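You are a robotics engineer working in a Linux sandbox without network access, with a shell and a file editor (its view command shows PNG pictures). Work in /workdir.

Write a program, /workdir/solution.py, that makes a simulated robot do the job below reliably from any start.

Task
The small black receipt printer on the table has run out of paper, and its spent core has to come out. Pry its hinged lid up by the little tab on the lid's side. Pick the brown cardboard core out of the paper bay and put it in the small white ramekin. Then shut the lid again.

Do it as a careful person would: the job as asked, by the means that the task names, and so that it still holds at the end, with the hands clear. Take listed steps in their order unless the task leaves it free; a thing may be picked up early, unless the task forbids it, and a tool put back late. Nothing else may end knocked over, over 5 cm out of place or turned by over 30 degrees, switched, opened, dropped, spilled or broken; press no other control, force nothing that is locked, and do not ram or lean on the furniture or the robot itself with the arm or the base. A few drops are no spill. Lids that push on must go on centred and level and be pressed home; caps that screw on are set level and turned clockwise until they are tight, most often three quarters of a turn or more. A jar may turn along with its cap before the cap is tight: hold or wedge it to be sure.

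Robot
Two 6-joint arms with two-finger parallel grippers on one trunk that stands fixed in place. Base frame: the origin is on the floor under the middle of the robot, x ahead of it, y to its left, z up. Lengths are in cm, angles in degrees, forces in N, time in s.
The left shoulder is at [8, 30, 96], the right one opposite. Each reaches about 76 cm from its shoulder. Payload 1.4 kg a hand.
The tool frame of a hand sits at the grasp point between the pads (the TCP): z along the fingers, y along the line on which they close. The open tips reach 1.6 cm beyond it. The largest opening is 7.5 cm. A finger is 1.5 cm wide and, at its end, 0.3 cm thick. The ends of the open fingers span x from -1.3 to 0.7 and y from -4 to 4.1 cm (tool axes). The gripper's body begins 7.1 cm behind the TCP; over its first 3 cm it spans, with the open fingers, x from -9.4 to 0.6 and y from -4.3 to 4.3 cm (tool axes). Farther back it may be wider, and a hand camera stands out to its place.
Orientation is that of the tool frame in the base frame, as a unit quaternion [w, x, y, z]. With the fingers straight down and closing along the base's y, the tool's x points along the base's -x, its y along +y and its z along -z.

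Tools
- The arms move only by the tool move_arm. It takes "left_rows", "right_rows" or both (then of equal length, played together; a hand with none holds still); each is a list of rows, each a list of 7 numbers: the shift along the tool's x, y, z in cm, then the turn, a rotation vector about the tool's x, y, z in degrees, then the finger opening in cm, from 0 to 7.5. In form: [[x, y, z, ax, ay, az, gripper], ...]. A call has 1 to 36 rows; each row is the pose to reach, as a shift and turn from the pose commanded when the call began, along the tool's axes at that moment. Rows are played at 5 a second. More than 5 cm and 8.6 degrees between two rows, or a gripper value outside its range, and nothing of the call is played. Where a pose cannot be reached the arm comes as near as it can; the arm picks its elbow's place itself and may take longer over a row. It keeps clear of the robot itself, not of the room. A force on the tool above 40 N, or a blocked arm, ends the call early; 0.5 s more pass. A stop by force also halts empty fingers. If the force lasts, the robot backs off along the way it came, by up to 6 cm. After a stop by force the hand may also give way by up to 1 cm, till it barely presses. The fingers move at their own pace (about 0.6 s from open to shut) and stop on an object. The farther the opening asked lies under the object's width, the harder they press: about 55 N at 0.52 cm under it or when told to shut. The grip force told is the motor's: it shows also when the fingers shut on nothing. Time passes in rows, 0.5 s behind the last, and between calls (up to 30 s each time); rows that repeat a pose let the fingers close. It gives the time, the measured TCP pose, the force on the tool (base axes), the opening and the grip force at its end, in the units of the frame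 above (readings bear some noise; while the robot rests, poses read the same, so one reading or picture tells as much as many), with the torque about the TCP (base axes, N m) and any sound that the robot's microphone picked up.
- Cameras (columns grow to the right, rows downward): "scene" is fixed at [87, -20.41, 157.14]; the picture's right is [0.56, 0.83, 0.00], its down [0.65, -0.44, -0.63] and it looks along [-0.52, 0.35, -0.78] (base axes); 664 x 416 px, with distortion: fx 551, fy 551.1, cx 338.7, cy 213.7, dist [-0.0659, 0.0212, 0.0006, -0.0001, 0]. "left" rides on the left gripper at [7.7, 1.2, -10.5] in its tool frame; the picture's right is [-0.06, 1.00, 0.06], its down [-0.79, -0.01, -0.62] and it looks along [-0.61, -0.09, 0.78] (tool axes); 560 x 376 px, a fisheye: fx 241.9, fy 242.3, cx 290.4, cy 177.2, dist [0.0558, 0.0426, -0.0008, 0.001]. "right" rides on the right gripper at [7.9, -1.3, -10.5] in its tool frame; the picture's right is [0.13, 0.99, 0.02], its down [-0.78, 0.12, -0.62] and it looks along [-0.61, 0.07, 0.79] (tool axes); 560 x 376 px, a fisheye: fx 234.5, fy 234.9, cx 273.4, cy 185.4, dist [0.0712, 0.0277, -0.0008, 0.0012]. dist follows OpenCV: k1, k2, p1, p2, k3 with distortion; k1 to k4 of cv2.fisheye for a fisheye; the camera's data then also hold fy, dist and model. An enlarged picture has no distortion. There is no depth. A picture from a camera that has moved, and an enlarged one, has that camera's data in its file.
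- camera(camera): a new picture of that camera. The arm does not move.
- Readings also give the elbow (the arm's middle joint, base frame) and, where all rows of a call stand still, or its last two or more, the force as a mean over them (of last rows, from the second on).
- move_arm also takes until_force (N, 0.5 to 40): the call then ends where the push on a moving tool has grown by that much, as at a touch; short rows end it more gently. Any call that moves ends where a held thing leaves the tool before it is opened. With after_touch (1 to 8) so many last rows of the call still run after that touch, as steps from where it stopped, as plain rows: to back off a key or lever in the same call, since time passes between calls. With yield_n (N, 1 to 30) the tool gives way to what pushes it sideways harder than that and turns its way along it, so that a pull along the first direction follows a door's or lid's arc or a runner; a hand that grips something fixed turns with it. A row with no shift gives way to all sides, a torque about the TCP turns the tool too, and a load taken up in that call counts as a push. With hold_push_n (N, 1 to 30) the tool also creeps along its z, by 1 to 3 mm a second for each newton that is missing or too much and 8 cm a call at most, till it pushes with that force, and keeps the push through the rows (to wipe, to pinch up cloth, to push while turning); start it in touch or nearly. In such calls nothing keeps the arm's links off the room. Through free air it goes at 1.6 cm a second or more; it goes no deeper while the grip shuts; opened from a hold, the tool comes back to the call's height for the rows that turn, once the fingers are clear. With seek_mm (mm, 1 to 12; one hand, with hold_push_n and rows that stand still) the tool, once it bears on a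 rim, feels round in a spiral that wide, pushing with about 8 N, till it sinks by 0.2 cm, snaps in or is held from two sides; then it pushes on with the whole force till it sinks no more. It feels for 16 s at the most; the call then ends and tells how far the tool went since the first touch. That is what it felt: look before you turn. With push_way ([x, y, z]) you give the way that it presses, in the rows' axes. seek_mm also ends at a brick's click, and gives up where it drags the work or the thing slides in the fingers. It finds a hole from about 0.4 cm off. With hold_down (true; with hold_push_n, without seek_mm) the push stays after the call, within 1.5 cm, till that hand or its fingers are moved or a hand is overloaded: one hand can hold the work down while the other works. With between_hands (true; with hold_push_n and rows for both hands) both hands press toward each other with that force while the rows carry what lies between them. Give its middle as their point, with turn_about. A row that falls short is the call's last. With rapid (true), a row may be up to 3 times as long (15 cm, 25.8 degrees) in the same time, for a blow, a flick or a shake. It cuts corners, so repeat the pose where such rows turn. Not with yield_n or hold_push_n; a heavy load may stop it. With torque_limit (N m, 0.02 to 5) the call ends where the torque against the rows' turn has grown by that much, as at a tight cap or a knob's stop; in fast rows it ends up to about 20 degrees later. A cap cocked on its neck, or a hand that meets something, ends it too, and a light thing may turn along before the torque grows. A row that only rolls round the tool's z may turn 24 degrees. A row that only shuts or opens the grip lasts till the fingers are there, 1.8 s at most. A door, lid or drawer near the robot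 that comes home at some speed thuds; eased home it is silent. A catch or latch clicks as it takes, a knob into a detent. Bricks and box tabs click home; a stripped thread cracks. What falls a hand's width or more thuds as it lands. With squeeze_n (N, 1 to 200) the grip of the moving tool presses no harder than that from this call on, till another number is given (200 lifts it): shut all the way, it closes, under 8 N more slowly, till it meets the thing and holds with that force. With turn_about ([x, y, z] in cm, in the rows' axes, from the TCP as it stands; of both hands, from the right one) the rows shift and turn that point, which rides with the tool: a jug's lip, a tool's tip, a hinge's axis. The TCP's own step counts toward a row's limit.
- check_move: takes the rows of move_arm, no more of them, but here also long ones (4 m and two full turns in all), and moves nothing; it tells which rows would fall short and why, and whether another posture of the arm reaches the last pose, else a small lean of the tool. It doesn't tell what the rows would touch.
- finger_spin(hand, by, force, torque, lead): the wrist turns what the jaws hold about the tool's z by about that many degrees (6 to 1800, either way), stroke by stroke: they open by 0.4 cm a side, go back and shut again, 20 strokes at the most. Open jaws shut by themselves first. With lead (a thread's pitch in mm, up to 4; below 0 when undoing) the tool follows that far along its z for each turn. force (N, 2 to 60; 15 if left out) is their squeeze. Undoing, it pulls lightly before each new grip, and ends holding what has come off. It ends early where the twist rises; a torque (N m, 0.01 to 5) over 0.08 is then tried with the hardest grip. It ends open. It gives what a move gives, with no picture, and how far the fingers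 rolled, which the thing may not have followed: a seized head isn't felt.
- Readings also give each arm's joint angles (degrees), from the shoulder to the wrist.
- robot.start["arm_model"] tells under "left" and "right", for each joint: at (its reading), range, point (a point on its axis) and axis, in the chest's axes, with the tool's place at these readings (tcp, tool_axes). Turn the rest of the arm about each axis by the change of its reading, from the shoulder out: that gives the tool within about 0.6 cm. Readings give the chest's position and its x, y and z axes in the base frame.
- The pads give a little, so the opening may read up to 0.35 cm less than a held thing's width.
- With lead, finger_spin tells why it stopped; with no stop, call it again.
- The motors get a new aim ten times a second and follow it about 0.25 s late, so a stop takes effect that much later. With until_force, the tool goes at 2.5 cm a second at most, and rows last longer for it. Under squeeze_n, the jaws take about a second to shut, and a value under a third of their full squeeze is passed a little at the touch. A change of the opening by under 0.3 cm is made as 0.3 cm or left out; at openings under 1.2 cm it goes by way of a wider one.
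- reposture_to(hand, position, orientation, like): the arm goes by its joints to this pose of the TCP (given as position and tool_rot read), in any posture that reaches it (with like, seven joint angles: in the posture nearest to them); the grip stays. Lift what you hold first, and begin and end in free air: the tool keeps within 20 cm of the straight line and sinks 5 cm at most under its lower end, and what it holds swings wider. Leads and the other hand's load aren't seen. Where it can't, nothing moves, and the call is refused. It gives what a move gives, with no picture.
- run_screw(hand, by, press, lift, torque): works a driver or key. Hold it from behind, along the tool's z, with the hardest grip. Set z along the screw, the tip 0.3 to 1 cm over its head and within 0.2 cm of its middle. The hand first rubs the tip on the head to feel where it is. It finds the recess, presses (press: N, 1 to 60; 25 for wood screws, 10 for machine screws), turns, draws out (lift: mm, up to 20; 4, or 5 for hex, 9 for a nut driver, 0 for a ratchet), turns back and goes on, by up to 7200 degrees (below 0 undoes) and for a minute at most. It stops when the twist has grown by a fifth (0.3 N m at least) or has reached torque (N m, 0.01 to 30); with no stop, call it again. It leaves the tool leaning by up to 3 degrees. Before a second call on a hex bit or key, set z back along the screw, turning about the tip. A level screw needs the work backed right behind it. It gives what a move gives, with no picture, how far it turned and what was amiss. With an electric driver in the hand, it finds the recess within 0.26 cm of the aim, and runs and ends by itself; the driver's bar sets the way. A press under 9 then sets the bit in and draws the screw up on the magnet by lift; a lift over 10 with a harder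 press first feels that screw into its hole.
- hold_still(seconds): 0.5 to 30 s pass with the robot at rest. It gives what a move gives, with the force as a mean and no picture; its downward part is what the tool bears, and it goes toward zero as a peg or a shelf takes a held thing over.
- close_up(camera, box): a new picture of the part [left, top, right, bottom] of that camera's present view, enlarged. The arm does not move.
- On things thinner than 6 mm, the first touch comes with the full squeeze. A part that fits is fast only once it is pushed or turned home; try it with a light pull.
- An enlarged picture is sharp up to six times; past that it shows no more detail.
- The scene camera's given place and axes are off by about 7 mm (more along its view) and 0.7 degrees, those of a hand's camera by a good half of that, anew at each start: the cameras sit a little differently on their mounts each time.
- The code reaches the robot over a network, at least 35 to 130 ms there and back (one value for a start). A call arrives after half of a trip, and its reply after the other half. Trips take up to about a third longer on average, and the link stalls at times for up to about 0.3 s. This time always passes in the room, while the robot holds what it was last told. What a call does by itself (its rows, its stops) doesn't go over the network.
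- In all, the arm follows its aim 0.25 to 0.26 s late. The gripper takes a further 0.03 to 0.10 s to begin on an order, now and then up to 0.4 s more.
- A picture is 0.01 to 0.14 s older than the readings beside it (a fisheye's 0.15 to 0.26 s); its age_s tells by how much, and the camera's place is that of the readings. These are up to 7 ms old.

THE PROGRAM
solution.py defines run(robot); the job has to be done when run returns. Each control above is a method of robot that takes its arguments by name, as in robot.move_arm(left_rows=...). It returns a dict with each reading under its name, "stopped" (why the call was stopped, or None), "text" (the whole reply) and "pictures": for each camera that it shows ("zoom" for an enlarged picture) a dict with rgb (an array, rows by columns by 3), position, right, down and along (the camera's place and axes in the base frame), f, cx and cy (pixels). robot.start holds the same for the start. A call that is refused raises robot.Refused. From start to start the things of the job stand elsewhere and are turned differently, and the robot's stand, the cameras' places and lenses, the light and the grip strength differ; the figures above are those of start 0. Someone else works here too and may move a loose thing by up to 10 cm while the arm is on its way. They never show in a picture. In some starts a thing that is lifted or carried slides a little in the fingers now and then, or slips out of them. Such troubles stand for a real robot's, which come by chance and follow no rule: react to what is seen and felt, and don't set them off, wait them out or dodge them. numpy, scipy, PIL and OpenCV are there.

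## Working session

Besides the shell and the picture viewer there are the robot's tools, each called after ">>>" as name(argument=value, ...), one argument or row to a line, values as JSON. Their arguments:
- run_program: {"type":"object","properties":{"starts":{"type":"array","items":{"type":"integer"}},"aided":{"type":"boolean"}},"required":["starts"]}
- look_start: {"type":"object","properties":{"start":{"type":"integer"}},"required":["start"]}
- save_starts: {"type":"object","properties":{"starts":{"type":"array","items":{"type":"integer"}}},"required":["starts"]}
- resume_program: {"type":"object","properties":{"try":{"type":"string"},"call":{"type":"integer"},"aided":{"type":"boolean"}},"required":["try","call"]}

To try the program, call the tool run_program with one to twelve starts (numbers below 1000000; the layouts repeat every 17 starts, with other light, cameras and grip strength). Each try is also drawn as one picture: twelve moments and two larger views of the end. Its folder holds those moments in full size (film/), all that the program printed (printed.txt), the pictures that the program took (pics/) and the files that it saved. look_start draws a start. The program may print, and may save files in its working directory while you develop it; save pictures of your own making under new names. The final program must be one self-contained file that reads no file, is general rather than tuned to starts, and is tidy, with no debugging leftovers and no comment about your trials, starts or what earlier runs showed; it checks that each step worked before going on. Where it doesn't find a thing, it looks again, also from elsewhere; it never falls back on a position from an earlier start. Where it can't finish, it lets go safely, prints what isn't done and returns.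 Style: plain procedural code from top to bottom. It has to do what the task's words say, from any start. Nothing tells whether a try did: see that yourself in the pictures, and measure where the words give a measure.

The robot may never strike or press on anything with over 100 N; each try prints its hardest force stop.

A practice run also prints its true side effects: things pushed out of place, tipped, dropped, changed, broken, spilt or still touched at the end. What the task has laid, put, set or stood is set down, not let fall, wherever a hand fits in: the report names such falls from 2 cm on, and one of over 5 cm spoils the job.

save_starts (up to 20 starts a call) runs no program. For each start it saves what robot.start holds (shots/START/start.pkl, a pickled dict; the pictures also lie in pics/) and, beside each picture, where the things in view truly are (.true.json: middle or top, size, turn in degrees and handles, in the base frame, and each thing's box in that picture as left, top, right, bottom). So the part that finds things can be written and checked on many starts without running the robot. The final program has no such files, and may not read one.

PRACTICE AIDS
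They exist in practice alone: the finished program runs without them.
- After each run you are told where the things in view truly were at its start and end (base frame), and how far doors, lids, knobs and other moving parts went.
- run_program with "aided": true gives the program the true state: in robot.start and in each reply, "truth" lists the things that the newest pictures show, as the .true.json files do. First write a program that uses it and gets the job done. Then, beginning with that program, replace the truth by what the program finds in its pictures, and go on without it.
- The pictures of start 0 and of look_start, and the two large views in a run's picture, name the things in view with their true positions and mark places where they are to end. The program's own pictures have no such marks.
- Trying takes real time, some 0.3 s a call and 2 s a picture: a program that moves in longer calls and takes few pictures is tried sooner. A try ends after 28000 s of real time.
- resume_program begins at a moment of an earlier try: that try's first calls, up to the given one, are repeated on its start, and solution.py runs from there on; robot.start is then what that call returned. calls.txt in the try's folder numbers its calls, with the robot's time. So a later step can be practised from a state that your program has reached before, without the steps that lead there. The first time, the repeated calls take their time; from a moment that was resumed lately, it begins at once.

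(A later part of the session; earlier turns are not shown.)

>>> run_program(
  starts=[0,1,19,3,21,22,23,41,8,9,27,28],
  aided=true,
)

```text
start 0: the program ran to its end; ended at 39 s after 33 calls; force stops 0; side effects: none; picture: runs/008_start0/film.png
truly, at the start (base frame, cm): receipt printer lid middle [63.5, 0.2, 85.7], turned to -0.0 degrees (shut 0.0, open 95.0); ramekin middle [42.4, 5.0, 76.9], turned 175.0 degrees; napkin middle [25.1, 12.1, 74.7], its own corners [[23.4, 23.4, 74.7], [14.9, 16.6, 74.7], [27.1, 1.1, 74.7], [35.5, 7.9, 74.7]], 100% lying open; receipt printer feed button middle [54.0, -7.7, 81.6], slid to -0.0 (shut 0.0, open 0.2); receipt printer middle [61.1, -1.8, 80.6], turned -50.0 degrees; napkin middle [67.3, 42.7, 74.7], its own corners [[65.5, 54.0, 74.7], [57.1, 47.2, 74.7], [69.3, 31.7, 74.7], [77.7, 38.5, 74.7]], 100% lying open; fork middle [68.4, 44.0, 74.9], turned -138.0 degrees; table lantern middle [77.4, 18.4, 81.3], turned -140.0 degrees
truly, at the end (base frame, cm): receipt printer lid middle [63.5, 0.2, 85.7], turned to -0.0 degrees (shut 0.0, open 95.0); ramekin middle [42.4, 5.0, 76.9], turned 175.0 degrees; napkin middle [25.1, 12.1, 74.7], its own corners [[23.4, 23.4, 74.7], [14.9, 16.6, 74.7], [27.1, 1.1, 74.7], [35.5, 7.9, 74.7]], 100% lying open; receipt printer feed button middle [54.0, -7.7, 81.6], slid to -0.0 (shut 0.0, open 0.2)
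truly, parts that move: receipt printer lid turns from 0 (shut) to 95 (open) degrees: -0 at the start, -0 to -0 on the way, -0 at the end; receipt printer feed button slides from 0 (shut) to 2 (open) mm: -0 at the start, -0 to -0 on the way, -0 at the end

start 1: the program ran to its end; ended at 38 s after 33 calls; force stops 0; side effects: none; picture: runs/008_start1/film.png
truly, at the start (base frame, cm): receipt printer lid middle [57.3, -12.1, 85.3], turned to -0.0 degrees (shut 0.0, open 95.0); spent roll core middle [57.1, -12.1, 79.0], turned 177.0 degrees; ramekin middle [63.1, 1.8, 76.5], turned 20.0 degrees; napkin middle [37.2, 22.6, 74.3], its own corners [[43.6, 32.2, 74.3], [32.8, 32.9, 74.3], [31.2, 13.3, 74.3], [42.0, 12.5, 74.3]], 100% lying open; receipt printer feed button middle [44.9, -11.5, 81.3], slid to -0.0 (shut 0.0, open 0.2); receipt printer middle [54.1, -12.0, 80.2], turned -93.0 degrees; receipt printer cord middle [62.2, -21.4, 76.0]; receipt printer plug middle [64.3, -27.4, 76.5], turned 175.0 degrees; fork middle [66.4, -26.6, 74.6], turned -3.0 degrees; napkin middle [67.6, -26.3, 74.3], its own corners [[61.2, -35.8, 74.3], [72.0, -36.6, 74.3], [73.6, -16.9, 74.3], [62.8, -16.1, 74.3]], 100% lying open
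truly, at the end (base frame, cm): receipt printer lid middle [57.3, -12.1, 85.3], turned to -0.0 degrees (shut 0.0, open 95.0); ramekin middle [63.1, 1.8, 76.5], turned 20.0 degrees; receipt printer feed button middle [44.9, -11.5, 81.3], slid to -0.0 (shut 0.0, open 0.2); napkin middle [37.2, 22.6, 74.3], its own corners [[43.6, 32.2, 74.3], [32.8, 32.9, 74.3], [31.2, 13.3, 74.3], [42.0, 12.5, 74.3]], 100% lying open; receipt printer middle [54.1, -12.0, 80.2], turned -93.0 degrees; receipt printer plug middle [64.3, -27.4, 76.5], turned 175.0 degrees; receipt printer cord middle [62.2, -21.4, 76.0]; fork middle [66.4, -26.6, 74.6], turned -3.0 degrees
truly, parts that move: receipt printer lid turns from 0 (shut) to 95 (open) degrees: -0 at the start, -0 to -0 on the way, -0 at the end; receipt printer feed button slides from 0 (shut) to 2 (open) mm: -0 at the start, -0 to -0 on the way, -0 at the end

start 19: the program ran to its end; ended at 39 s after 33 calls; force stops 0; side effects: none; picture: runs/008_start19/film.png
truly, at the start (base frame, cm): receipt printer lid middle [61.2, -15.8, 86.2], turned to -0.0 degrees (shut 0.0, open 95.0); spent roll core middle [61.0, -15.8, 79.9], turned 177.0 degrees; ramekin middle [53.6, 7.2, 77.1], turned 140.0 degrees; napkin middle [41.0, 18.9, 75.2], its own corners [[47.3, 28.4, 75.2], [36.5, 29.2, 75.2], [35.0, 9.5, 75.2], [45.8, 8.8, 75.2]], 100% lying open; receipt printer feed button middle [48.8, -15.2, 82.1], slid to -0.0 (shut 0.0, open 0.2); receipt printer middle [58.0, -15.7, 81.1], turned -93.0 degrees; receipt printer cord middle [66.1, -25.0, 76.9]; receipt printer plug middle [68.3, -31.1, 77.4], turned 175.0 degrees; fork middle [70.3, -30.2, 75.4], turned -3.0 degrees; napkin middle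 [71.5, -29.9, 75.2], its own corners [[65.2, -39.5, 75.2], [76.0, -40.2, 75.2], [77.5, -20.6, 75.2], [66.7, -19.8, 75.2]], 100% lying open
truly, at the end (base frame, cm): receipt printer lid middle [61.2, -15.8, 86.2], turned to -0.0 degrees (shut 0.0, open 95.0); ramekin middle [53.6, 7.2, 77.1], turned 140.0 degrees; receipt printer feed button middle [48.8, -15.2, 82.1], slid to -0.0 (shut 0.0, open 0.2); napkin middle [41.0, 18.9, 75.2], its own corners [[47.3, 28.4, 75.2], [36.5, 29.2, 75.2], [35.0, 9.5, 75.2], [45.8, 8.8, 75.2]], 100% lying open; receipt printer middle [58.0, -15.7, 81.1], turned -93.0 degrees; receipt printer cord middle [66.1, -25.0, 76.9]; receipt printer plug middle [68.3, -31.1, 77.4], turned 175.0 degrees
truly, parts that move: receipt printer lid turns from 0 (shut) to 95 (open) degrees: -0 at the start, -0 to -0 on the way, -0 at the end; receipt printer feed button slides from 0 (shut) to 2 (open) mm: -0 at the start, -0 to -0 on the way, -0 at the end

start 3: the program ran to its end; ended at 39 s after 33 calls; force stops 0; side effects: none; picture: runs/008_start3/film.png
truly, at the start (base frame, cm): receipt printer lid middle [59.0, -14.0, 85.1], turned to -0.0 degrees (shut 0.0, open 95.0); ramekin middle [60.3, 8.8, 76.3], turned -178.0 degrees; receipt printer plug middle [54.9, -30.4, 76.3], turned 136.0 degrees; receipt printer cord middle [57.0, -24.3, 75.8]; fork middle [57.0, -31.0, 74.4], turned -42.0 degrees; napkin middle [58.1, -31.5, 74.1], its own corners [[47.1, -34.9, 74.1], [55.1, -42.3, 74.1], [68.7, -28.0, 74.1], [60.8, -20.6, 74.1]], 100% lying open; receipt printer middle [56.6, -11.9, 80.0], turned -132.0 degrees; receipt printer feed button middle [49.7, -5.7, 81.1], slid to -0.0 (shut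 0.0, open 0.2); napkin middle [65.1, 25.6, 74.1], its own corners [[76.1, 29.1, 74.1], [68.2, 36.4, 74.1], [54.5, 22.1, 74.1], [62.5, 14.8, 74.1]], 100% lying open; table lantern middle [79.0, -25.2, 80.8], turned 138.0 degrees
truly, at the end (base frame, cm): receipt printer lid middle [59.0, -14.0, 85.1], turned to -0.0 degrees (shut 0.0, open 95.0); ramekin middle [60.3, 8.8, 76.3], turned -178.0 degrees; receipt printer plug middle [54.9, -30.4, 76.3], turned 136.0 degrees; receipt printer cord middle [57.0, -24.3, 75.8]; fork middle [57.0, -31.0, 74.4], turned -42.0 degrees; napkin middle [58.1, -31.5, 74.1], its own corners [[47.1, -34.9, 74.1], [55.1, -42.3, 74.1], [68.7, -28.0, 74.1], [60.8, -20.6, 74.1]], 100% lying open; receipt printer feed button middle [49.7, -5.7, 81.1], slid to -0.0 (shut 0.0, open 0.2); receipt printer middle [56.6, -11.9, 80.0], turned -132.0 degrees; napkin middle [65.1, 25.6, 74.1], its own corners [[76.1, 29.1, 74.1], [68.2, 36.4, 74.1], [54.5, 22.1, 74.1], [62.5, 14.8, 74.1]], 100% lying open
truly, parts that move: receipt printer lid turns from 0 (shut) to 95 (open) degrees: -0 at the start, -0 to -0 on the way, -0 at the end; receipt printer feed button slides from 0 (shut) to 2 (open) mm: -0 at the start, -0 to -0 on the way, -0 at the end

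start 21: the program ran to its end; ended at 38 s after 33 calls; force stops 0; side effects: none; picture: runs/008_start21/film.png
truly, at the start (base frame, cm): receipt printer lid middle [63.5, -12.3, 85.1], turned to -0.0 degrees (shut 0.0, open 95.0); ramekin middle [49.2, -0.7, 76.1], turned 41.0 degrees; napkin middle [40.6, 20.6, 74.1], its own corners [[46.2, 30.6, 74.1], [35.3, 30.5, 74.1], [35.4, 10.7, 74.1], [46.2, 10.9, 74.1]], 100% lying open; receipt printer feed button middle [51.1, -12.8, 81.0], slid to -0.0 (shut 0.0, open 0.2); receipt printer middle [60.3, -12.5, 80.0], turned -88.0 degrees; receipt printer cord middle [69.2, -21.2, 75.8]; receipt printer plug middle [71.8, -27.0, 76.3], turned 180.0 degrees; fork middle [73.8, -26.0, 74.4], turned 2.0 degrees; napkin middle [75.0, -25.6, 74.1], its own corners [[69.4, -35.7, 74.1], [80.2, -35.5, 74.1], [80.2, -15.8, 74.1], [69.4, -15.9, 74.1]], 100% lying open
truly, at the end (base frame, cm): receipt printer lid middle [63.5, -12.3, 85.1], turned to -0.0 degrees (shut 0.0, open 95.0); ramekin middle [49.2, -0.7, 76.1], turned 41.0 degrees; napkin middle [40.6, 20.6, 74.1], its own corners [[46.2, 30.6, 74.1], [35.3, 30.5, 74.1], [35.4, 10.7, 74.1], [46.2, 10.9, 74.1]], 100% lying open; receipt printer feed button middle [51.1, -12.8, 81.0], slid to -0.0 (shut 0.0, open 0.2); receipt printer middle [60.3, -12.5, 80.0], turned -88.0 degrees
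truly, parts that move: receipt printer lid turns from 0 (shut) to 95 (open) degrees: -0 at the start, -0 to -0 on the way, -0 at the end; receipt printer feed button slides from 0 (shut) to 2 (open) mm: -0 at the start, -0 to -0 on the way, -0 at the end

start 22: the program ran to its end; ended at 39 s after 33 calls; force stops 0; side effects: none; picture: runs/008_start22/film.png
truly, at the start (base frame, cm): receipt printer lid middle [62.7, -1.0, 85.8], turned to -0.0 degrees (shut 0.0, open 95.0); ramekin middle [62.3, 15.2, 77.0], turned 64.0 degrees; napkin middle [38.2, 30.8, 74.9], its own corners [[43.3, 41.1, 74.9], [32.5, 40.4, 74.9], [33.5, 20.7, 74.9], [44.3, 21.4, 74.9]], 100% lying open; receipt printer feed button middle [50.3, -2.0, 81.8], slid to -0.0 (shut 0.0, open 0.2); receipt printer middle [59.5, -1.3, 80.7], turned -86.0 degrees; receipt printer plug middle [71.7, -15.3, 77.0], turned -178.0 degrees; receipt printer cord middle [68.8, -9.5, 76.6]; fork middle [73.6, -14.2, 75.1], turned 5.0 degrees; napkin middle [74.8, -13.7, 74.9], its own corners [[69.7, -24.0, 74.9], [80.5, -23.4, 74.9], [79.5, -3.6, 74.9], [68.7, -4.3, 74.8]], 100% lying open
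truly, at the end (base frame, cm): receipt printer lid middle [62.7, -1.0, 85.8], turned to -0.0 degrees (shut 0.0, open 95.0); ramekin middle [62.3, 15.2, 77.0], turned 64.0 degrees; napkin middle [38.2, 30.8, 74.9], its own corners [[43.3, 41.1, 74.9], [32.5, 40.4, 74.9], [33.5, 20.7, 74.9], [44.3, 21.4, 74.9]], 100% lying open; receipt printer feed button middle [50.3, -2.0, 81.8], slid to -0.0 (shut 0.0, open 0.2)
truly, parts that move: receipt printer lid turns from 0 (shut) to 95 (open) degrees: -0 at the start, -0 to -0 on the way, -0 at the end; receipt printer feed button slides from 0 (shut) to 2 (open) mm: -0 at the start, -0 to -0 on the way, -0 at the end

start 23: the program ran to its end; ended at 38 s after 33 calls; force stops 0; side effects: none; picture: runs/008_start23/film.png
truly, at the start (base frame, cm): receipt printer lid middle [60.4, -13.1, 86.2], turned to -0.0 degrees (shut 0.0, open 95.0); spent roll core middle [60.2, -13.1, 80.4], turned 176.0 degrees; ramekin middle [57.5, -0.4, 77.2], turned -11.0 degrees; napkin middle [40.9, 21.9, 75.2], its own corners [[47.4, 31.4, 75.2], [36.6, 32.3, 75.2], [34.7, 12.7, 75.2], [45.5, 11.7, 75.2]], 100% lying open; receipt printer feed button middle [48.0, -12.3, 82.1], slid to -0.0 (shut 0.0, open 0.2); receipt printer middle [57.2, -12.9, 81.1], turned -94.0 degrees; receipt printer cord middle [65.2, -22.5, 76.9]; receipt printer plug middle [67.2, -28.6, 77.4], turned 174.0 degrees; fork middle [69.2, -27.8, 75.4], turned -4.0 degrees; napkin middle [70.4, -27.5, 75.2], its own corners [[63.9, -36.9, 75.2], [74.7, -37.9, 75.2], [76.6, -18.2, 75.2], [65.8, -17.3, 75.2]], 100% lying open
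truly, at the end (base frame, cm): receipt printer lid middle [60.4, -13.1, 86.2], turned to -0.0 degrees (shut 0.0, open 95.0); ramekin middle [57.5, -0.4, 77.2], turned -11.0 degrees; napkin middle [40.9, 21.9, 75.2], its own corners [[47.4, 31.4, 75.2], [36.6, 32.3, 75.2], [34.7, 12.7, 75.2], [45.5, 11.7, 75.2]], 100% lying open; receipt printer feed button middle [48.0, -12.3, 82.1], slid to -0.0 (shut 0.0, open 0.2); receipt printer middle [57.2, -12.9, 81.1], turned -94.0 degrees; receipt printer plug middle [67.2, -28.6, 77.4], turned 174.0 degrees; receipt printer cord middle [65.2, -22.5, 76.9]
truly, parts that move: receipt printer lid turns from 0 (shut) to 95 (open) degrees: -0 at the start, -0 to -0 on the way, -0 at the end; receipt printer feed button slides from 0 (shut) to 2 (open) mm: -0 at the start, -0 to -0 on the way, -0 at the end

start 41: the program ran to its end; ended at 41 s after 33 calls; force stops 0; side effects: none; picture: runs/008_start41/film.png
truly, at the start (base frame, cm): receipt printer lid middle [58.8, -8.5, 85.4], turned to -0.0 degrees (shut 0.0, open 95.0); ramekin middle [64.4, 10.1, 76.3], turned 62.0 degrees; receipt printer plug middle [55.2, -25.1, 76.6], turned 138.0 degrees; fork middle [57.4, -25.6, 74.7], turned -40.0 degrees; napkin middle [58.5, -26.1, 74.4], its own corners [[47.6, -29.8, 74.4], [55.8, -37.0, 74.4], [69.0, -22.3, 74.4], [60.8, -15.1, 74.4]], 100% lying open; receipt printer cord middle [57.2, -18.9, 76.1]; napkin middle [63.7, 31.3, 74.4], its own corners [[74.6, 35.0, 74.4], [66.4, 42.1, 74.4], [53.3, 27.4, 74.4], [61.4, 20.3, 74.4]], 100% lying open; receipt printer middle [56.4, -6.5, 80.3], turned -130.0 degrees; receipt printer feed button middle [49.3, -0.6, 81.3], slid to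 -0.0 (shut 0.0, open 0.2); table lantern middle [79.1, -19.1, 81.1], turned 140.0 degrees; leather chair middle [32.4, -40.5, 50.1], turned -40.0 degrees
truly, at the end (base frame, cm): receipt printer lid middle [58.8, -8.5, 85.4], turned to -0.0 degrees (shut 0.0, open 95.0); ramekin middle [64.4, 10.1, 76.3], turned 62.0 degrees; receipt printer plug middle [55.2, -25.1, 76.6], turned 138.0 degrees; fork middle [57.4, -25.6, 74.7], turned -40.0 degrees; receipt printer cord middle [57.2, -18.9, 76.1]; napkin middle [58.5, -26.1, 74.4], its own corners [[47.6, -29.8, 74.4], [55.8, -37.0, 74.4], [69.0, -22.3, 74.4], [60.8, -15.1, 74.4]], 100% lying open; napkin middle [63.7, 31.3, 74.4], its own corners [[74.6, 35.0, 74.4], [66.4, 42.1, 74.4], [53.3, 27.4, 74.4], [61.4, 20.3, 74.4]], 100% lying open; receipt printer feed button middle [49.3, -0.6, 81.3], slid to -0.0 (shut 0.0, open 0.2); receipt printer middle [56.4, -6.5, 80.3], turned -130.0 degrees
truly, parts that move: receipt printer lid turns from 0 (shut) to 95 (open) degrees: -0 at the start, -0 to -0 on the way, -0 at the end; receipt printer feed button slides from 0 (shut) to 2 (open) mm: -0 at the start, -0 to -0 on the way, -0 at the end

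start 8: the program ran to its end; ended at 41 s after 33 calls; force stops 0; side effects: none; picture: runs/008_start8/film.png
truly, at the start (base frame, cm): receipt printer lid middle [59.3, -5.0, 86.3], turned to -0.0 degrees (shut 0.0, open 95.0); spent roll core middle [59.1, -5.1, 80.2], turned 174.0 degrees; ramekin middle [59.1, 10.6, 77.2], turned -44.0 degrees; napkin middle [40.7, 30.5, 75.3], its own corners [[47.5, 39.8, 75.3], [36.8, 41.0, 75.3], [34.3, 21.4, 75.3], [45.1, 20.2, 75.3]], 100% lying open; receipt printer feed button middle [46.9, -3.9, 82.2], slid to -0.0 (shut 0.0, open 0.2); receipt printer plug middle [65.7, -20.7, 77.5], turned 172.0 degrees; receipt printer middle [56.1, -4.8, 81.2], turned -96.0 degrees; receipt printer cord middle [63.8, -14.5, 77.0]; fork middle [67.7, -19.9, 75.5], turned -6.0 degrees; napkin middle [69.0, -19.7, 75.3], its own corners [[62.1, -28.9, 75.3], [72.9, -30.2, 75.3], [75.4, -10.6, 75.3], [64.6, -9.3, 75.3]], 100% lying open
truly, at the end (base frame, cm): receipt printer lid middle [59.3, -5.0, 86.3], turned to -0.0 degrees (shut 0.0, open 95.0); ramekin middle [59.1, 10.6, 77.2], turned -44.0 degrees; napkin middle [40.7, 30.5, 75.3], its own corners [[47.5, 39.8, 75.3], [36.8, 41.0, 75.3], [34.3, 21.4, 75.3], [45.1, 20.2, 75.3]], 100% lying open; receipt printer feed button middle [46.9, -3.9, 82.2], slid to -0.0 (shut 0.0, open 0.2); receipt printer middle [56.1, -4.8, 81.2], turned -96.0 degrees; receipt printer plug middle [65.7, -20.7, 77.5], turned 172.0 degrees; receipt printer cord middle [63.8, -14.5, 77.0]
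truly, parts that move: receipt printer lid turns from 0 (shut) to 95 (open) degrees: -0 at the start, -0 to -0 on the way, -0 at the end; receipt printer feed button slides from 0 (shut) to 2 (open) mm: -0 at the start, -0 to -0 on the way, -0 at the end

start 9: the program ran to its end; ended at 40 s after 33 calls; force stops 0; side effects: none; picture: runs/008_start9/film.png
truly, at the start (base frame, cm): receipt printer lid middle [60.9, -11.9, 85.0], turned to -0.0 degrees (shut 0.0, open 95.0); spent roll core middle [60.7, -12.0, 78.9], turned 176.0 degrees; ramekin middle [65.1, 9.5, 76.1], turned -1.0 degrees; napkin middle [41.1, 23.0, 74.1], its own corners [[47.6, 32.4, 74.1], [36.8, 33.3, 74.1], [35.0, 13.6, 74.1], [45.8, 12.8, 74.1]], 100% lying open; receipt printer feed button middle [48.5, -11.2, 81.0], slid to -0.0 (shut 0.0, open 0.2); receipt printer middle [57.7, -11.8, 79.9], turned -94.0 degrees; receipt printer cord middle [65.7, -21.3, 75.8]; receipt printer plug middle [67.8, -27.3, 76.2], turned 174.0 degrees; fork middle [69.8, -26.5, 74.3], turned -3.0 degrees; napkin middle [71.1, -26.2, 74.1], its own corners [[64.6, -35.7, 74.1], [75.4, -36.6, 74.1], [77.2, -16.9, 74.1], [66.4, -16.0, 74.0]], 100% lying open
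truly, at the end (base frame, cm): receipt printer lid middle [60.9, -11.9, 85.0], turned to -0.0 degrees (shut 0.0, open 95.0); ramekin middle [65.1, 9.5, 76.1], turned -1.0 degrees; napkin middle [41.1, 23.0, 74.1], its own corners [[47.6, 32.4, 74.1], [36.8, 33.3, 74.1], [35.0, 13.6, 74.1], [45.8, 12.8, 74.1]], 100% lying open; receipt printer feed button middle [48.5, -11.2, 81.0], slid to -0.0 (shut 0.0, open 0.2); receipt printer middle [57.7, -11.8, 79.9], turned -94.0 degrees; receipt printer plug middle [67.8, -27.3, 76.2], turned 174.0 degrees; receipt printer cord middle [65.7, -21.3, 75.8]
truly, parts that move: receipt printer lid turns from 0 (shut) to 95 (open) degrees: -0 at the start, -0 to -0 on the way, -0 at the end; receipt printer feed button slides from 0 (shut) to 2 (open) mm: -0 at the start, -0 to -0 on the way, -0 at the end

start 27: the program ran to its end; ended at 40 s after 33 calls; force stops 0; side effects: none; picture: runs/008_start27/film.png
truly, at the start (base frame, cm): receipt printer lid middle [60.5, -5.5, 85.7], turned to -0.0 degrees (shut 0.0, open 95.0); ramekin middle [64.1, 11.7, 76.8], turned 56.0 degrees; napkin middle [41.8, 29.9, 74.7], its own corners [[48.6, 39.2, 74.7], [37.8, 40.4, 74.7], [35.4, 20.8, 74.7], [46.2, 19.6, 74.7]], 100% lying open; receipt printer feed button middle [48.2, -4.5, 81.6], slid to -0.0 (shut 0.0, open 0.2); receipt printer middle [57.4, -5.3, 80.6], turned -95.0 degrees; receipt printer plug middle [67.0, -21.1, 76.9], turned 173.0 degrees; receipt printer cord middle [65.1, -15.0, 76.4]; fork middle [69.1, -20.4, 75.0], turned -5.0 degrees; napkin middle [70.3, -20.1, 74.7], its own corners [[63.5, -29.4, 74.7], [74.3, -30.6, 74.7], [76.7, -11.0, 74.7], [65.9, -9.8, 74.7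]], 100% lying open
truly, at the end (base frame, cm): receipt printer lid middle [60.5, -5.5, 85.7], turned to -0.0 degrees (shut 0.0, open 95.0); ramekin middle [64.1, 11.7, 76.8], turned 56.0 degrees; napkin middle [41.8, 29.9, 74.7], its own corners [[48.6, 39.2, 74.7], [37.8, 40.4, 74.7], [35.4, 20.8, 74.7], [46.2, 19.6, 74.7]], 100% lying open; receipt printer feed button middle [48.2, -4.5, 81.6], slid to -0.0 (shut 0.0, open 0.2); receipt printer middle [57.4, -5.3, 80.6], turned -95.0 degrees; receipt printer plug middle [67.0, -21.1, 76.9], turned 173.0 degrees
truly, parts that move: receipt printer lid turns from 0 (shut) to 95 (open) degrees: -0 at the start, -0 to -0 on the way, -0 at the end; receipt printer feed button slides from 0 (shut) to 2 (open) mm: -0 at the start, -0 to -0 on the way, -0 at the end

start 28: the program ran to its end; ended at 40 s after 33 calls; force stops 0; side effects: none; picture: runs/008_start28/film.png
truly, at the start (base frame, cm): receipt printer lid middle [64.1, 1.3, 86.5], turned to -0.0 degrees (shut 0.0, open 95.0); ramekin middle [48.2, 8.0, 77.5], turned -53.0 degrees; napkin middle [25.5, 11.9, 75.6], its own corners [[23.3, 23.2, 75.6], [15.1, 16.2, 75.6], [27.7, 1.0, 75.6], [36.0, 8.1, 75.6]], 100% lying open; receipt printer feed button middle [54.9, -7.0, 82.5], slid to -0.0 (shut 0.0, open 0.2); napkin middle [66.7, 43.8, 75.6], its own corners [[64.5, 55.1, 75.6], [56.3, 48.1, 75.6], [68.9, 32.9, 75.6], [77.2, 40.0, 75.6]], 100% lying open; receipt printer middle [61.8, -0.8, 81.4], turned -49.0 degrees; fork middle [67.7, 45.2, 75.8], turned -136.0 degrees; table lantern middle [77.5, 19.9, 82.2], turned -138.0 degrees
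truly, at the end (base frame, cm): receipt printer lid middle [64.1, 1.3, 86.5], turned to -0.0 degrees (shut 0.0, open 95.0); ramekin middle [48.2, 8.0, 77.5], turned -53.0 degrees; receipt printer feed button middle [54.9, -7.0, 82.5], slid to -0.0 (shut 0.0, open 0.2); napkin middle [25.5, 11.9, 75.6], its own corners [[23.3, 23.2, 75.6], [15.1, 16.2, 75.6], [27.7, 1.0, 75.6], [36.0, 8.1, 75.6]], 100% lying open
truly, parts that move: receipt printer lid turns from 0 (shut) to 95 (open) degrees: -0 at the start, -0 to -0 on the way, -0 at the end; receipt printer feed button slides from 0 (shut) to 2 (open) mm: -0 at the start, -0 to -0 on the way, -0 at the end
```

```bash
cd /workdir && ls && cat src/a_head.py src/b_arm.py src/x4.py
```

```text
an1.py
an2.py
an3.py
an4.py
an5.py
cam.py
kin.py
mont.py
pics
runs
shots
solution.py
src
start0
t1.py
tr.py
v
"""Take the spent core out of the receipt printer, put it in the ramekin and shut the lid again.

The joint readings are some degrees off, so each arm first calibrates itself from its own camera's
pictures. Things are found by fitting their outlines to the pictures. Moves are planned against a
model of the hands and the things, and touch is felt as the lag of the soft arm behind its command.
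Lengths are in cm and angles in degrees. A pose is a pair of a position and a rotation matrix.
"""
import itertools

import cv2
import numpy as np
from scipy.spatial.transform import Rotation

HANDS = ("left", "right")
SIDE = {"left": 1, "right": -1}
OTHER = {"left": "right", "right": "left"}
UP = np.array([0.0, 0.0, 1.0])
WIDE = 7.5                               # largest finger opening
JOINTS = [0, 1, 3, 4, 5, 6]              # the readings that belong to real joints


class GiveUp(Exception):
    """A step could not be done."""


# ---------------------------------------------------------------- geometry

def norm(v):
    return np.linalg.norm(v, axis=-1)


def unit(v):
    return np.asarray(v, float) / (norm(v)[..., None] + 1e-12)


def dot(a, b):
    return (a * b).sum(-1)


def turn(vector):
    """Rotation matrices of rotation vectors."""
    return Rotation.from_rotvec(np.radians(vector)).as_matrix()


def turn_of(matrix):
    """Rotation vectors of rotation matrices."""
    return np.degrees(Rotation.from_matrix(matrix).as_rotvec())


def spin(matrix, v):
    return (matrix @ np.asarray(v, float)[..., None])[..., 0]


def bearing(v):
    return np.degrees(np.arctan2(v[1], v[0]))


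def aim(heading, dip, roll):
    """Tool axes with the fingers along a heading and below the horizon; at roll 0 the camera is underneath."""
    return turn([0, 0, heading]) @ turn([0, dip - 90, 0]) @ np.diag([-1.0, 1, -1]) @ turn([0, 0, roll])


# ---------------------------------------------------------------- arm model

def read_arm(start, hand):
    """All that is known of one arm. offset and mount are its errors, to be found by calibration."""
    model = start["arm_model"][hand]
    chest, axes = np.array(start["chest position"]), np.array(start["chest axes"])
    position, rotation = read_pose(start, hand)
    picture = start["pictures"][hand]
    return {
        "hand": hand,
        "at": np.array(model["at"])[JOINTS],
        "range": np.array(model["range"])[JOINTS].T,
        "points": np.array(model["point"])[JOINTS] @ axes + chest,
        "axes": unit(np.array(model["axis"])[JOINTS] @ axes),
        "tcp": np.array(model["tcp"]) @ axes + chest,
        "tool": turn(turn_of((np.array(model["tool_axes"]) @ axes).T)),
        "eye": (picture["position"] - position) @ rotation,
        "eye_axes": turn(turn_of(rotation.T @ picture_axes(picture))),
        "offset": np.zeros(6),
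        "mount": np.zeros(6),
        "read": np.array(start[hand + "_joint angles"])[JOINTS],
        "command": None,
        "gap": WIDE,
    }


def read_pose(reply, hand):
    return np.array(reply[hand + "_position"]), Rotation.from_quat(np.roll(reply[hand + "_tool_rot"], -1)).as_matrix()


def picture_axes(picture):
    return np.array([picture["right"], picture["down"], picture["along"]]).T


def chain(arm, angles):
    """Tool position and axes, and the joints' points and axes, for one posture or many."""
    angles = np.asarray(angles, float)
    rotation, shift = np.broadcast_to(np.eye(3), angles.shape[:-1] + (3, 3)), 0.0
    points, axes = [], []
    for j, (point, axis) in enumerate(zip(arm["points"], arm["axes"])):
        points.append(rotation @ point + shift)
        axes.append(rotation @ axis)
        rotation = rotation @ turn(np.multiply.outer(angles[..., j] - arm["at"][j], axis))
        shift = points[-1] - rotation @ point
    return rotation @ arm["tcp"] + shift, rotation @ arm["tool"], np.stack(points, -2), np.stack(axes, -2)


def solve(arm, position, rotation, seed=None):
    """Joint angles for one pose or many, and the room to the nearest joint limit (-1: out of reach)."""
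    position = np.asarray(position, float)
    if seed is None:
        seed = np.broadcast_to([0.0, 35, 80, 0, 90, 0], position.shape[:-1] + (6,)).copy()
        seed[..., 0] = -SIDE[arm["hand"]] * bearing((position - arm["points"][0]).T)
        seed[..., 3] = -np.degrees(np.arcsin(np.clip(rotation[..., 2, 2], -1, 1))) - 25
    angles = np.array(seed, float)
    low, high = arm["range"]
    for _ in range(40):
        p, r, points, axes = chain(arm, angles)
        miss = np.concatenate([position - p, 0.35 * turn_of(rotation @ np.swapaxes(r, -1, -2))], -1)
        if norm(miss).max() < 0.003:
            break
        rates = np.concatenate([np.cross(axes, p[..., None, :] - points), 20 * axes], -1)
        normal = rates @ np.swapaxes(rates, -1, -2) + 0.5 * np.eye(6)
        step = np.degrees(np.linalg.solve(normal, rates @ miss[..., None]))[..., 0]
        angles = np.clip(angles + step / np.maximum(1, np.abs(step).max(-1, keepdims=True) / 15), low, high)
    return angles, np.where(norm(miss) < 0.05, np.minimum(angles - low, high - angles).min(-1), -1)


def misreading(arm, angles):
    """True joint angles less their readings: the offsets and the sag under the hand's weight."""
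    p, r, points, axes = chain(arm, angles)
    lever = dot(axes, np.cross((p + r @ [-4.4, 0, -10])[..., None, :] - points, -UP))
    return arm["offset"] + lever * [0, 0.006, 0.006, 0.03, 0.03, 0]


def posture(arm):
    """The true joint angles now."""
    return arm["read"] + misreading(arm, arm["read"])


def tool_pose(arm):
    """The true pose of the tool now."""
    return chain(arm, posture(arm))[:2]


# ---------------------------------------------------------------- moving

def take_reply(world, reply):
    world["reply"] = reply
    for hand in HANDS:
        arm = world[hand]
        rounded = np.array(reply[hand + "_joint angles"])[JOINTS]
        arm["read"] = rounded


def reposture(world, arm, angles):
    """Go to a posture in free air. This also tells exactly which pose is commanded."""
    command = angles - misreading(arm, angles)
    position, rotation = chain(arm, command)[:2]
    take_reply(world, world["robot"].reposture_to(
        hand=arm["hand"], position=position.tolist(), like=np.insert(command, 2, 0).tolist(),
        orientation=np.roll(Rotation.from_matrix(rotation).as_quat(), 1).tolist()))
    arm["command"] = command


def drive(world, arm, commands, gap=None, pace=3.0, dwell=0, **options):
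    """Command a series of joint readings, at `pace` cm a row. False if the robot stopped short."""
    if gap is not None:
        arm["gap"] = float(gap)
    way, last = [], arm["command"]
    for command in commands:
        p, r = chain(arm, np.linspace(last, command, 9))[:2]
        swing = norm(turn_of(r[1:] @ np.swapaxes(r[:-1], 1, 2))).max()
        count = 8 * max(norm(np.diff(p, axis=0)).max() / pace, swing / min(7.5, 3 * pace))
        way += list(np.linspace(last, command, max(1, int(np.ceil(count))) + 1)[1:])
        last = command
    way += [last] * dwell
    for first in range(0, len(way), 20):
        part = np.array(way[first:first + 20])
        p0, r0 = chain(arm, arm["command"])[:2]
        p, r = chain(arm, part)[:2]
        rows = np.column_stack([(p - p0) @ r0, turn_of(r0.T @ r), np.full(len(part), arm["gap"])])
        take_reply(world, world["robot"].move_arm(**{arm["hand"] + "_rows": rows.tolist()}, **options))
        arm["command"] = part[-1]
        if world["reply"]["stopped"]:
            arm["command"] = arm["read"]
            return False
    return True


def go(world, arm, postures, **options):
    """Move through true postures."""
    postures = np.atleast_2d(postures)
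    return drive(world, arm, postures - misreading(arm, postures), **options)


def viewpoint(arm, target, heading, dip, roll, distance):
    """The tool pose that shows a point in the part of the hand's picture that the fingers leave free."""
    sight = aim(heading, dip, roll)
    rotation = sight @ turn([0, 17, 0])
    return target - distance * sight[:, 2] - rotation @ arm["eye"], rotation

import pickle
SURVEY=[(-45,36,0,38),(-12,36,35,35),(-20,48,-25,31),(-30,58,-85,31),(-24,29,-90,34),(-55,37,-75,32),(-63,39,-15,32)]
PARK=np.array([-5.,-12,100,60,90,0])
def run(robot):
    w={'robot':robot}
    for h in HANDS: w[h]=read_arm(robot.start,h)
    V=[]
    def snap(c):
        V.append(dict(camera=c,picture=robot.camera(camera=c)['pictures'][c],read={h:w[h]['read'] for h in HANDS},gap={h:w[h]['gap'] for h in HANDS},cmd={h:w[h]['command'] for h in HANDS}))
    for h in HANDS: reposture(w,w[h],PARK)
    snap('scene')
    for h in ('right','left'):
        arm=w[h];s=SIDE[h]
        for a,d,r,l in SURVEY:
            q,mg=solve(arm,*viewpoint(arm,np.array([56,0,83.]),s*a,d,s*r,l))
            ok=go(w,arm,q,pace=4,dwell=1)
            if not ok or mg<5: print(h,mg,w['reply']['stopped'])
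            snap(h)
        go(w,arm,PARK,pace=4)
    pickle.dump((robot.start,V),open('views.pkl','wb'))
```

```bash
cd /workdir && cat tr.py kin.py cam.py mont.py an4.py; ls runs runs/008_start0 runs/008_start0/*|head -80
```

```text
import json,pickle,numpy as np
def truth(i):
    d={}
    for c in ('scene','left','right'):
        for t in json.load(open(f'shots/{i}/pics/000_{c}.true.json'))['things']:
            d.setdefault(t['name'],t)
    return d
def start(i): return pickle.load(open(f'shots/{i}/start.pkl','rb'))
import numpy as np
from scipy.spatial.transform import Rotation as Rot
from tr import *
def rv(v): return Rot.from_rotvec(np.radians(v)).as_matrix()
def unit(v): v=np.array(v,float); return v/np.linalg.norm(v)
def rod(a,t):
    K=np.array([[0,-a[2],a[1]],[a[2],0,-a[0]],[-a[1],a[0],0]])
    return np.eye(3)+np.sin(t)*K+(1-np.cos(t))*K@K
def fk(m,q,chest=np.array([0,0,96.])):
    R=np.eye(3);t=np.zeros(3);P=[];A=[]
    for i in range(7):
        a=np.array(m['axis'][i]);p=np.array(m['point'][i])
        P.append(R@p+t+chest);A.append(R@a)
        if not a.any(): continue
        Ri=rod(a/np.linalg.norm(a),np.radians(q[i]-m['at'][i]))
        t=t+R@(p-Ri@p);R=R@Ri
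    return R@np.array(m['tcp'])+t+chest,R@np.array(m['tool_axes']).T,np.array(P),np.array(A)
def ik(m,p,R,q=None,n=60):
    q=np.array(m['at'] if q is None else q,float);lo,hi=np.array(m['range']).T
    for k in range(n):
        p0,R0,P,A=fk(m,q)
        e=np.r_[p-p0,20*Rot.from_matrix(R@R0.T).as_rotvec()]
        if np.linalg.norm(e)<0.01: break
        J=np.vstack([np.cross(A,p0-P).T,20*A.T])
        dq=np.degrees(J.T@np.linalg.solve(J@J.T+1.0*np.eye(6),e))
        q=np.clip(q+dq*min(1,20/abs(dq).max()),lo,hi)
    mg=np.minimum(q-lo,hi-q);mg[2]=99
    return q,np.linalg.norm(e),mg.min()
def pframe(i):
    p=truth(i)['receipt printer']
    return np.array(p['centre'][:2]+[p['foot_top_z'][0]]),rv([0,0,p['yaw']])
def aim(head,el,roll):
    "fingers point along heading (deg, from +x), el below the horizon; roll 0: camera below/behind"
    down=np.diag([-1.,1,-1])
    return rv([0,0,head])@rv([0,-(90-el),0])@down@rv([0,0,roll])
import numpy as np
def axes(p): return np.array([p['right'],p['down'],p['along']])
def lens(p,c):
    x,y,z=c[...,0],c[...,1],c[...,2]
    m=p.get('model')
    if m=='fisheye':
        r=np.hypot(x,y)+1e-9;t=np.arctan2(r,z);k=p['dist'];t2=t*t
        s=t*(1+t2*(k[0]+t2*(k[1]+t2*(k[2]+t2*k[3]))))/r
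        a,b=x*s,y*s
    else:
        a,b=x/z,y/z
        if m=='radial':
            k1,k2,p1,p2,k3=p['dist'];r2=a*a+b*b;s=1+r2*(k1+r2*(k2+r2*k3))
            a,b=a*s+2*p1*a*b+p2*(r2+2*a*a),b*s+p1*(r2+2*b*b)+2*p2*a*b
    return np.stack([p['cx']+p['f']*a,p['cy']+p.get('fy',p['f'])*b],-1)
def proj(p,P): return lens(p,(np.asarray(P,float)-p['position'])@axes(p).T)
def rays_cam(p,uv):
    uv=np.asarray(uv,float)
    a=(uv[...,0]-p['cx'])/p['f'];b=(uv[...,1]-p['cy'])/p.get('fy',p['f'])
    if p.get('model')=='fisheye':
        d=np.hypot(a,b)+1e-9;k=p['dist'];T=np.linspace(0,1.7,2000);t2=T*T
        t=np.interp(d,T*(1+t2*(k[0]+t2*(k[1]+t2*(k[2]+t2*k[3])))),T)
        return np.stack([a/d*np.sin(t),b/d*np.sin(t),np.cos(t)],-1)
    c=np.stack([a,b,np.ones_like(a)],-1)
    for i in range(6): c[...,:2]-=(lens(p,c)-uv)/p['f']
    return c/np.linalg.norm(c,axis=-1,keepdims=True)
import sys,numpy as np
from PIL import Image,ImageDraw
def mont(files,out,cols=3,gamma=1.0,size=None):
    ims=[Image.open(f).convert('RGB') if isinstance(f,str) else Image.fromarray(f) for f in files]
    if size: ims=[i.resize((size,int(i.height*size/i.width))) for i in ims]
    w=max(i.width for i in ims);h=max(i.height for i in ims)
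    rows=(len(ims)+cols-1)//cols
    W=Image.new('RGB',(w*cols,h*rows))
    for j,im in enumerate(ims):
        if gamma!=1: im=Image.fromarray((255*(np.array(im)/255.)**gamma).astype(np.uint8))
        if isinstance(files[j],str): ImageDraw.Draw(im).text((2,2),'/'.join(files[j].split('/')[-3::2]),fill=(255,255,0))
        W.paste(im,(w*(j%cols),h*(j//cols)))
    W.save(out)
if __name__=='__main__':
    mont(sys.argv[5:],sys.argv[1],int(sys.argv[2]),float(sys.argv[3]),int(sys.argv[4]))
from an3 import *
import os
def gn(f,x,sig,scales,x0=None):
    x0=np.zeros_like(x) if x0 is None else x0
    for sc in scales:
        e=f(x);J=np.array([(f(x+1e-4*np.eye(len(x))[k])-e)/1e-4 for k in range(len(x))]).T
        w=1/(1+(e/sc)**2)**2/max(sc,.6)**2
        H=J.T@(J*w[:,None])+np.diag(1/sig**2)
        x=x-np.linalg.solve(H,J.T@(w*e)+(x-x0)/sig**2)
    return x,np.sqrt(np.diag(np.linalg.inv(H)))
def torque(m,q):
    p,R,P,A=fk(m,q)
    ms=[(1,(P[1]+P[3])/2,1.3),(3,(P[3]+P[4])/2,0.9),(4,(P[4]+P[5])/2,.45),(5,P[6],.35),(6,p+R@[-4.4,0,-10],.7)]
    return np.array([sum(A[j]@np.cross((c-P[j])/100,[0,0,-9.81*w]) for k,c,w in ms if k>=j) for j in range(7)])
def cached(d,h):
    fn=f'v/c_{d}_{h}.pkl'
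    if not os.path.exists(fn):
        s,V=load(d,h);feats(V);M=match(V)
        for v in V: del v['d']
        pickle.dump((s,V,M),open(fn,'wb'))
    return pickle.load(open(fn,'rb'))
if __name__=='__main__':
 for d in sys.argv[1:]:
  for h in ('left','right'):
    s,V,M=cached(d,h);m=s['arm_model'][h];n=len(V)
    Q=np.array([v['q'] for v in V]);T=np.array([torque(m,q) for q in Q]);D=np.sign(np.diff(Q,axis=0,prepend=Q[:1]))
    if d==sys.argv[1] and h=='left': print(T)
    one=np.ones((n,7));Qc=np.radians(Q-Q.mean(0))
    print(d,h)
    for name,B,sg in (('const',[one],[3]),('grav',[one,T],[3,.3]),('gravsign',[one,T,np.tanh(T/.05)],[3,.3,.3]),('dir',[one,D],[3,.3]),('gain',[one,Qc],[3,1]),('sin',[one,np.sin(Qc),np.cos(Qc)-1],[3,1,1]),('all',[one,T,np.tanh(T/.05),D,Qc],[3,.3,.3,.3,1])):
        k=len(B);B=np.array(B)
        f=lambda x:epi(*cams(m,V,(B*x[6:].reshape(k,1,7)).sum(0),x[:6])[:2],M)
        x,sd=gn(f,np.zeros(6+7*k),np.r_[[.25]*6,np.repeat(sg,7)],(20,8,4,2,1,1,1))
        e=f(x);print('  %9s'%name,'inl .5: %.3f 1: %.3f 3: %.3f'%((abs(e)<.5).mean(),(abs(e)<1).mean(),(abs(e)<3).mean()),x[:6],*x[6:].reshape(k,7)[:,[0,1,3,4,5,6]])
runs/008_start0/calls.txt
runs/008_start0/film.png
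runs/008_start0/printed.txt
runs/008_start0/solution.py
runs/008_start0/views.pkl

runs:
002_start11
002_start14
002_start7
004_start31
005_start28
005_start31
006_start28
006_start3
006_start31
007_start14
008_start0
008_start1
008_start19
008_start21
008_start22
008_start23
008_start27
008_start28
008_start3
008_start41
008_start8
008_start9

runs/008_start0:
calls.txt
film
film.png
pics
printed.txt
solution.py
views.pkl

runs/008_start0/film:
00_0s.png
01_2s.png
02_2s.png
03_9s.png
04_15s.png
05_20s.png
06_20s.png
07_27s.png
08_33s.png
09_39s.png
10_39s.png
11_39s.png

runs/008_start0/pics:
000_left.json
000_left.png
000_right.json
000_right.png
000_scene.json
000_scene.png
003_scene.json
003_scene.png
005_right.json
005_right.png
007_right.json
007_right.png
010_right.json
010_right.png
012_right.json
012_right.png
014_right.json
014_right.png
017_right.json
017_right.png
019_right.json
019_right.png
023_left.json
023_left.png
025_left.json
025_left.png
```

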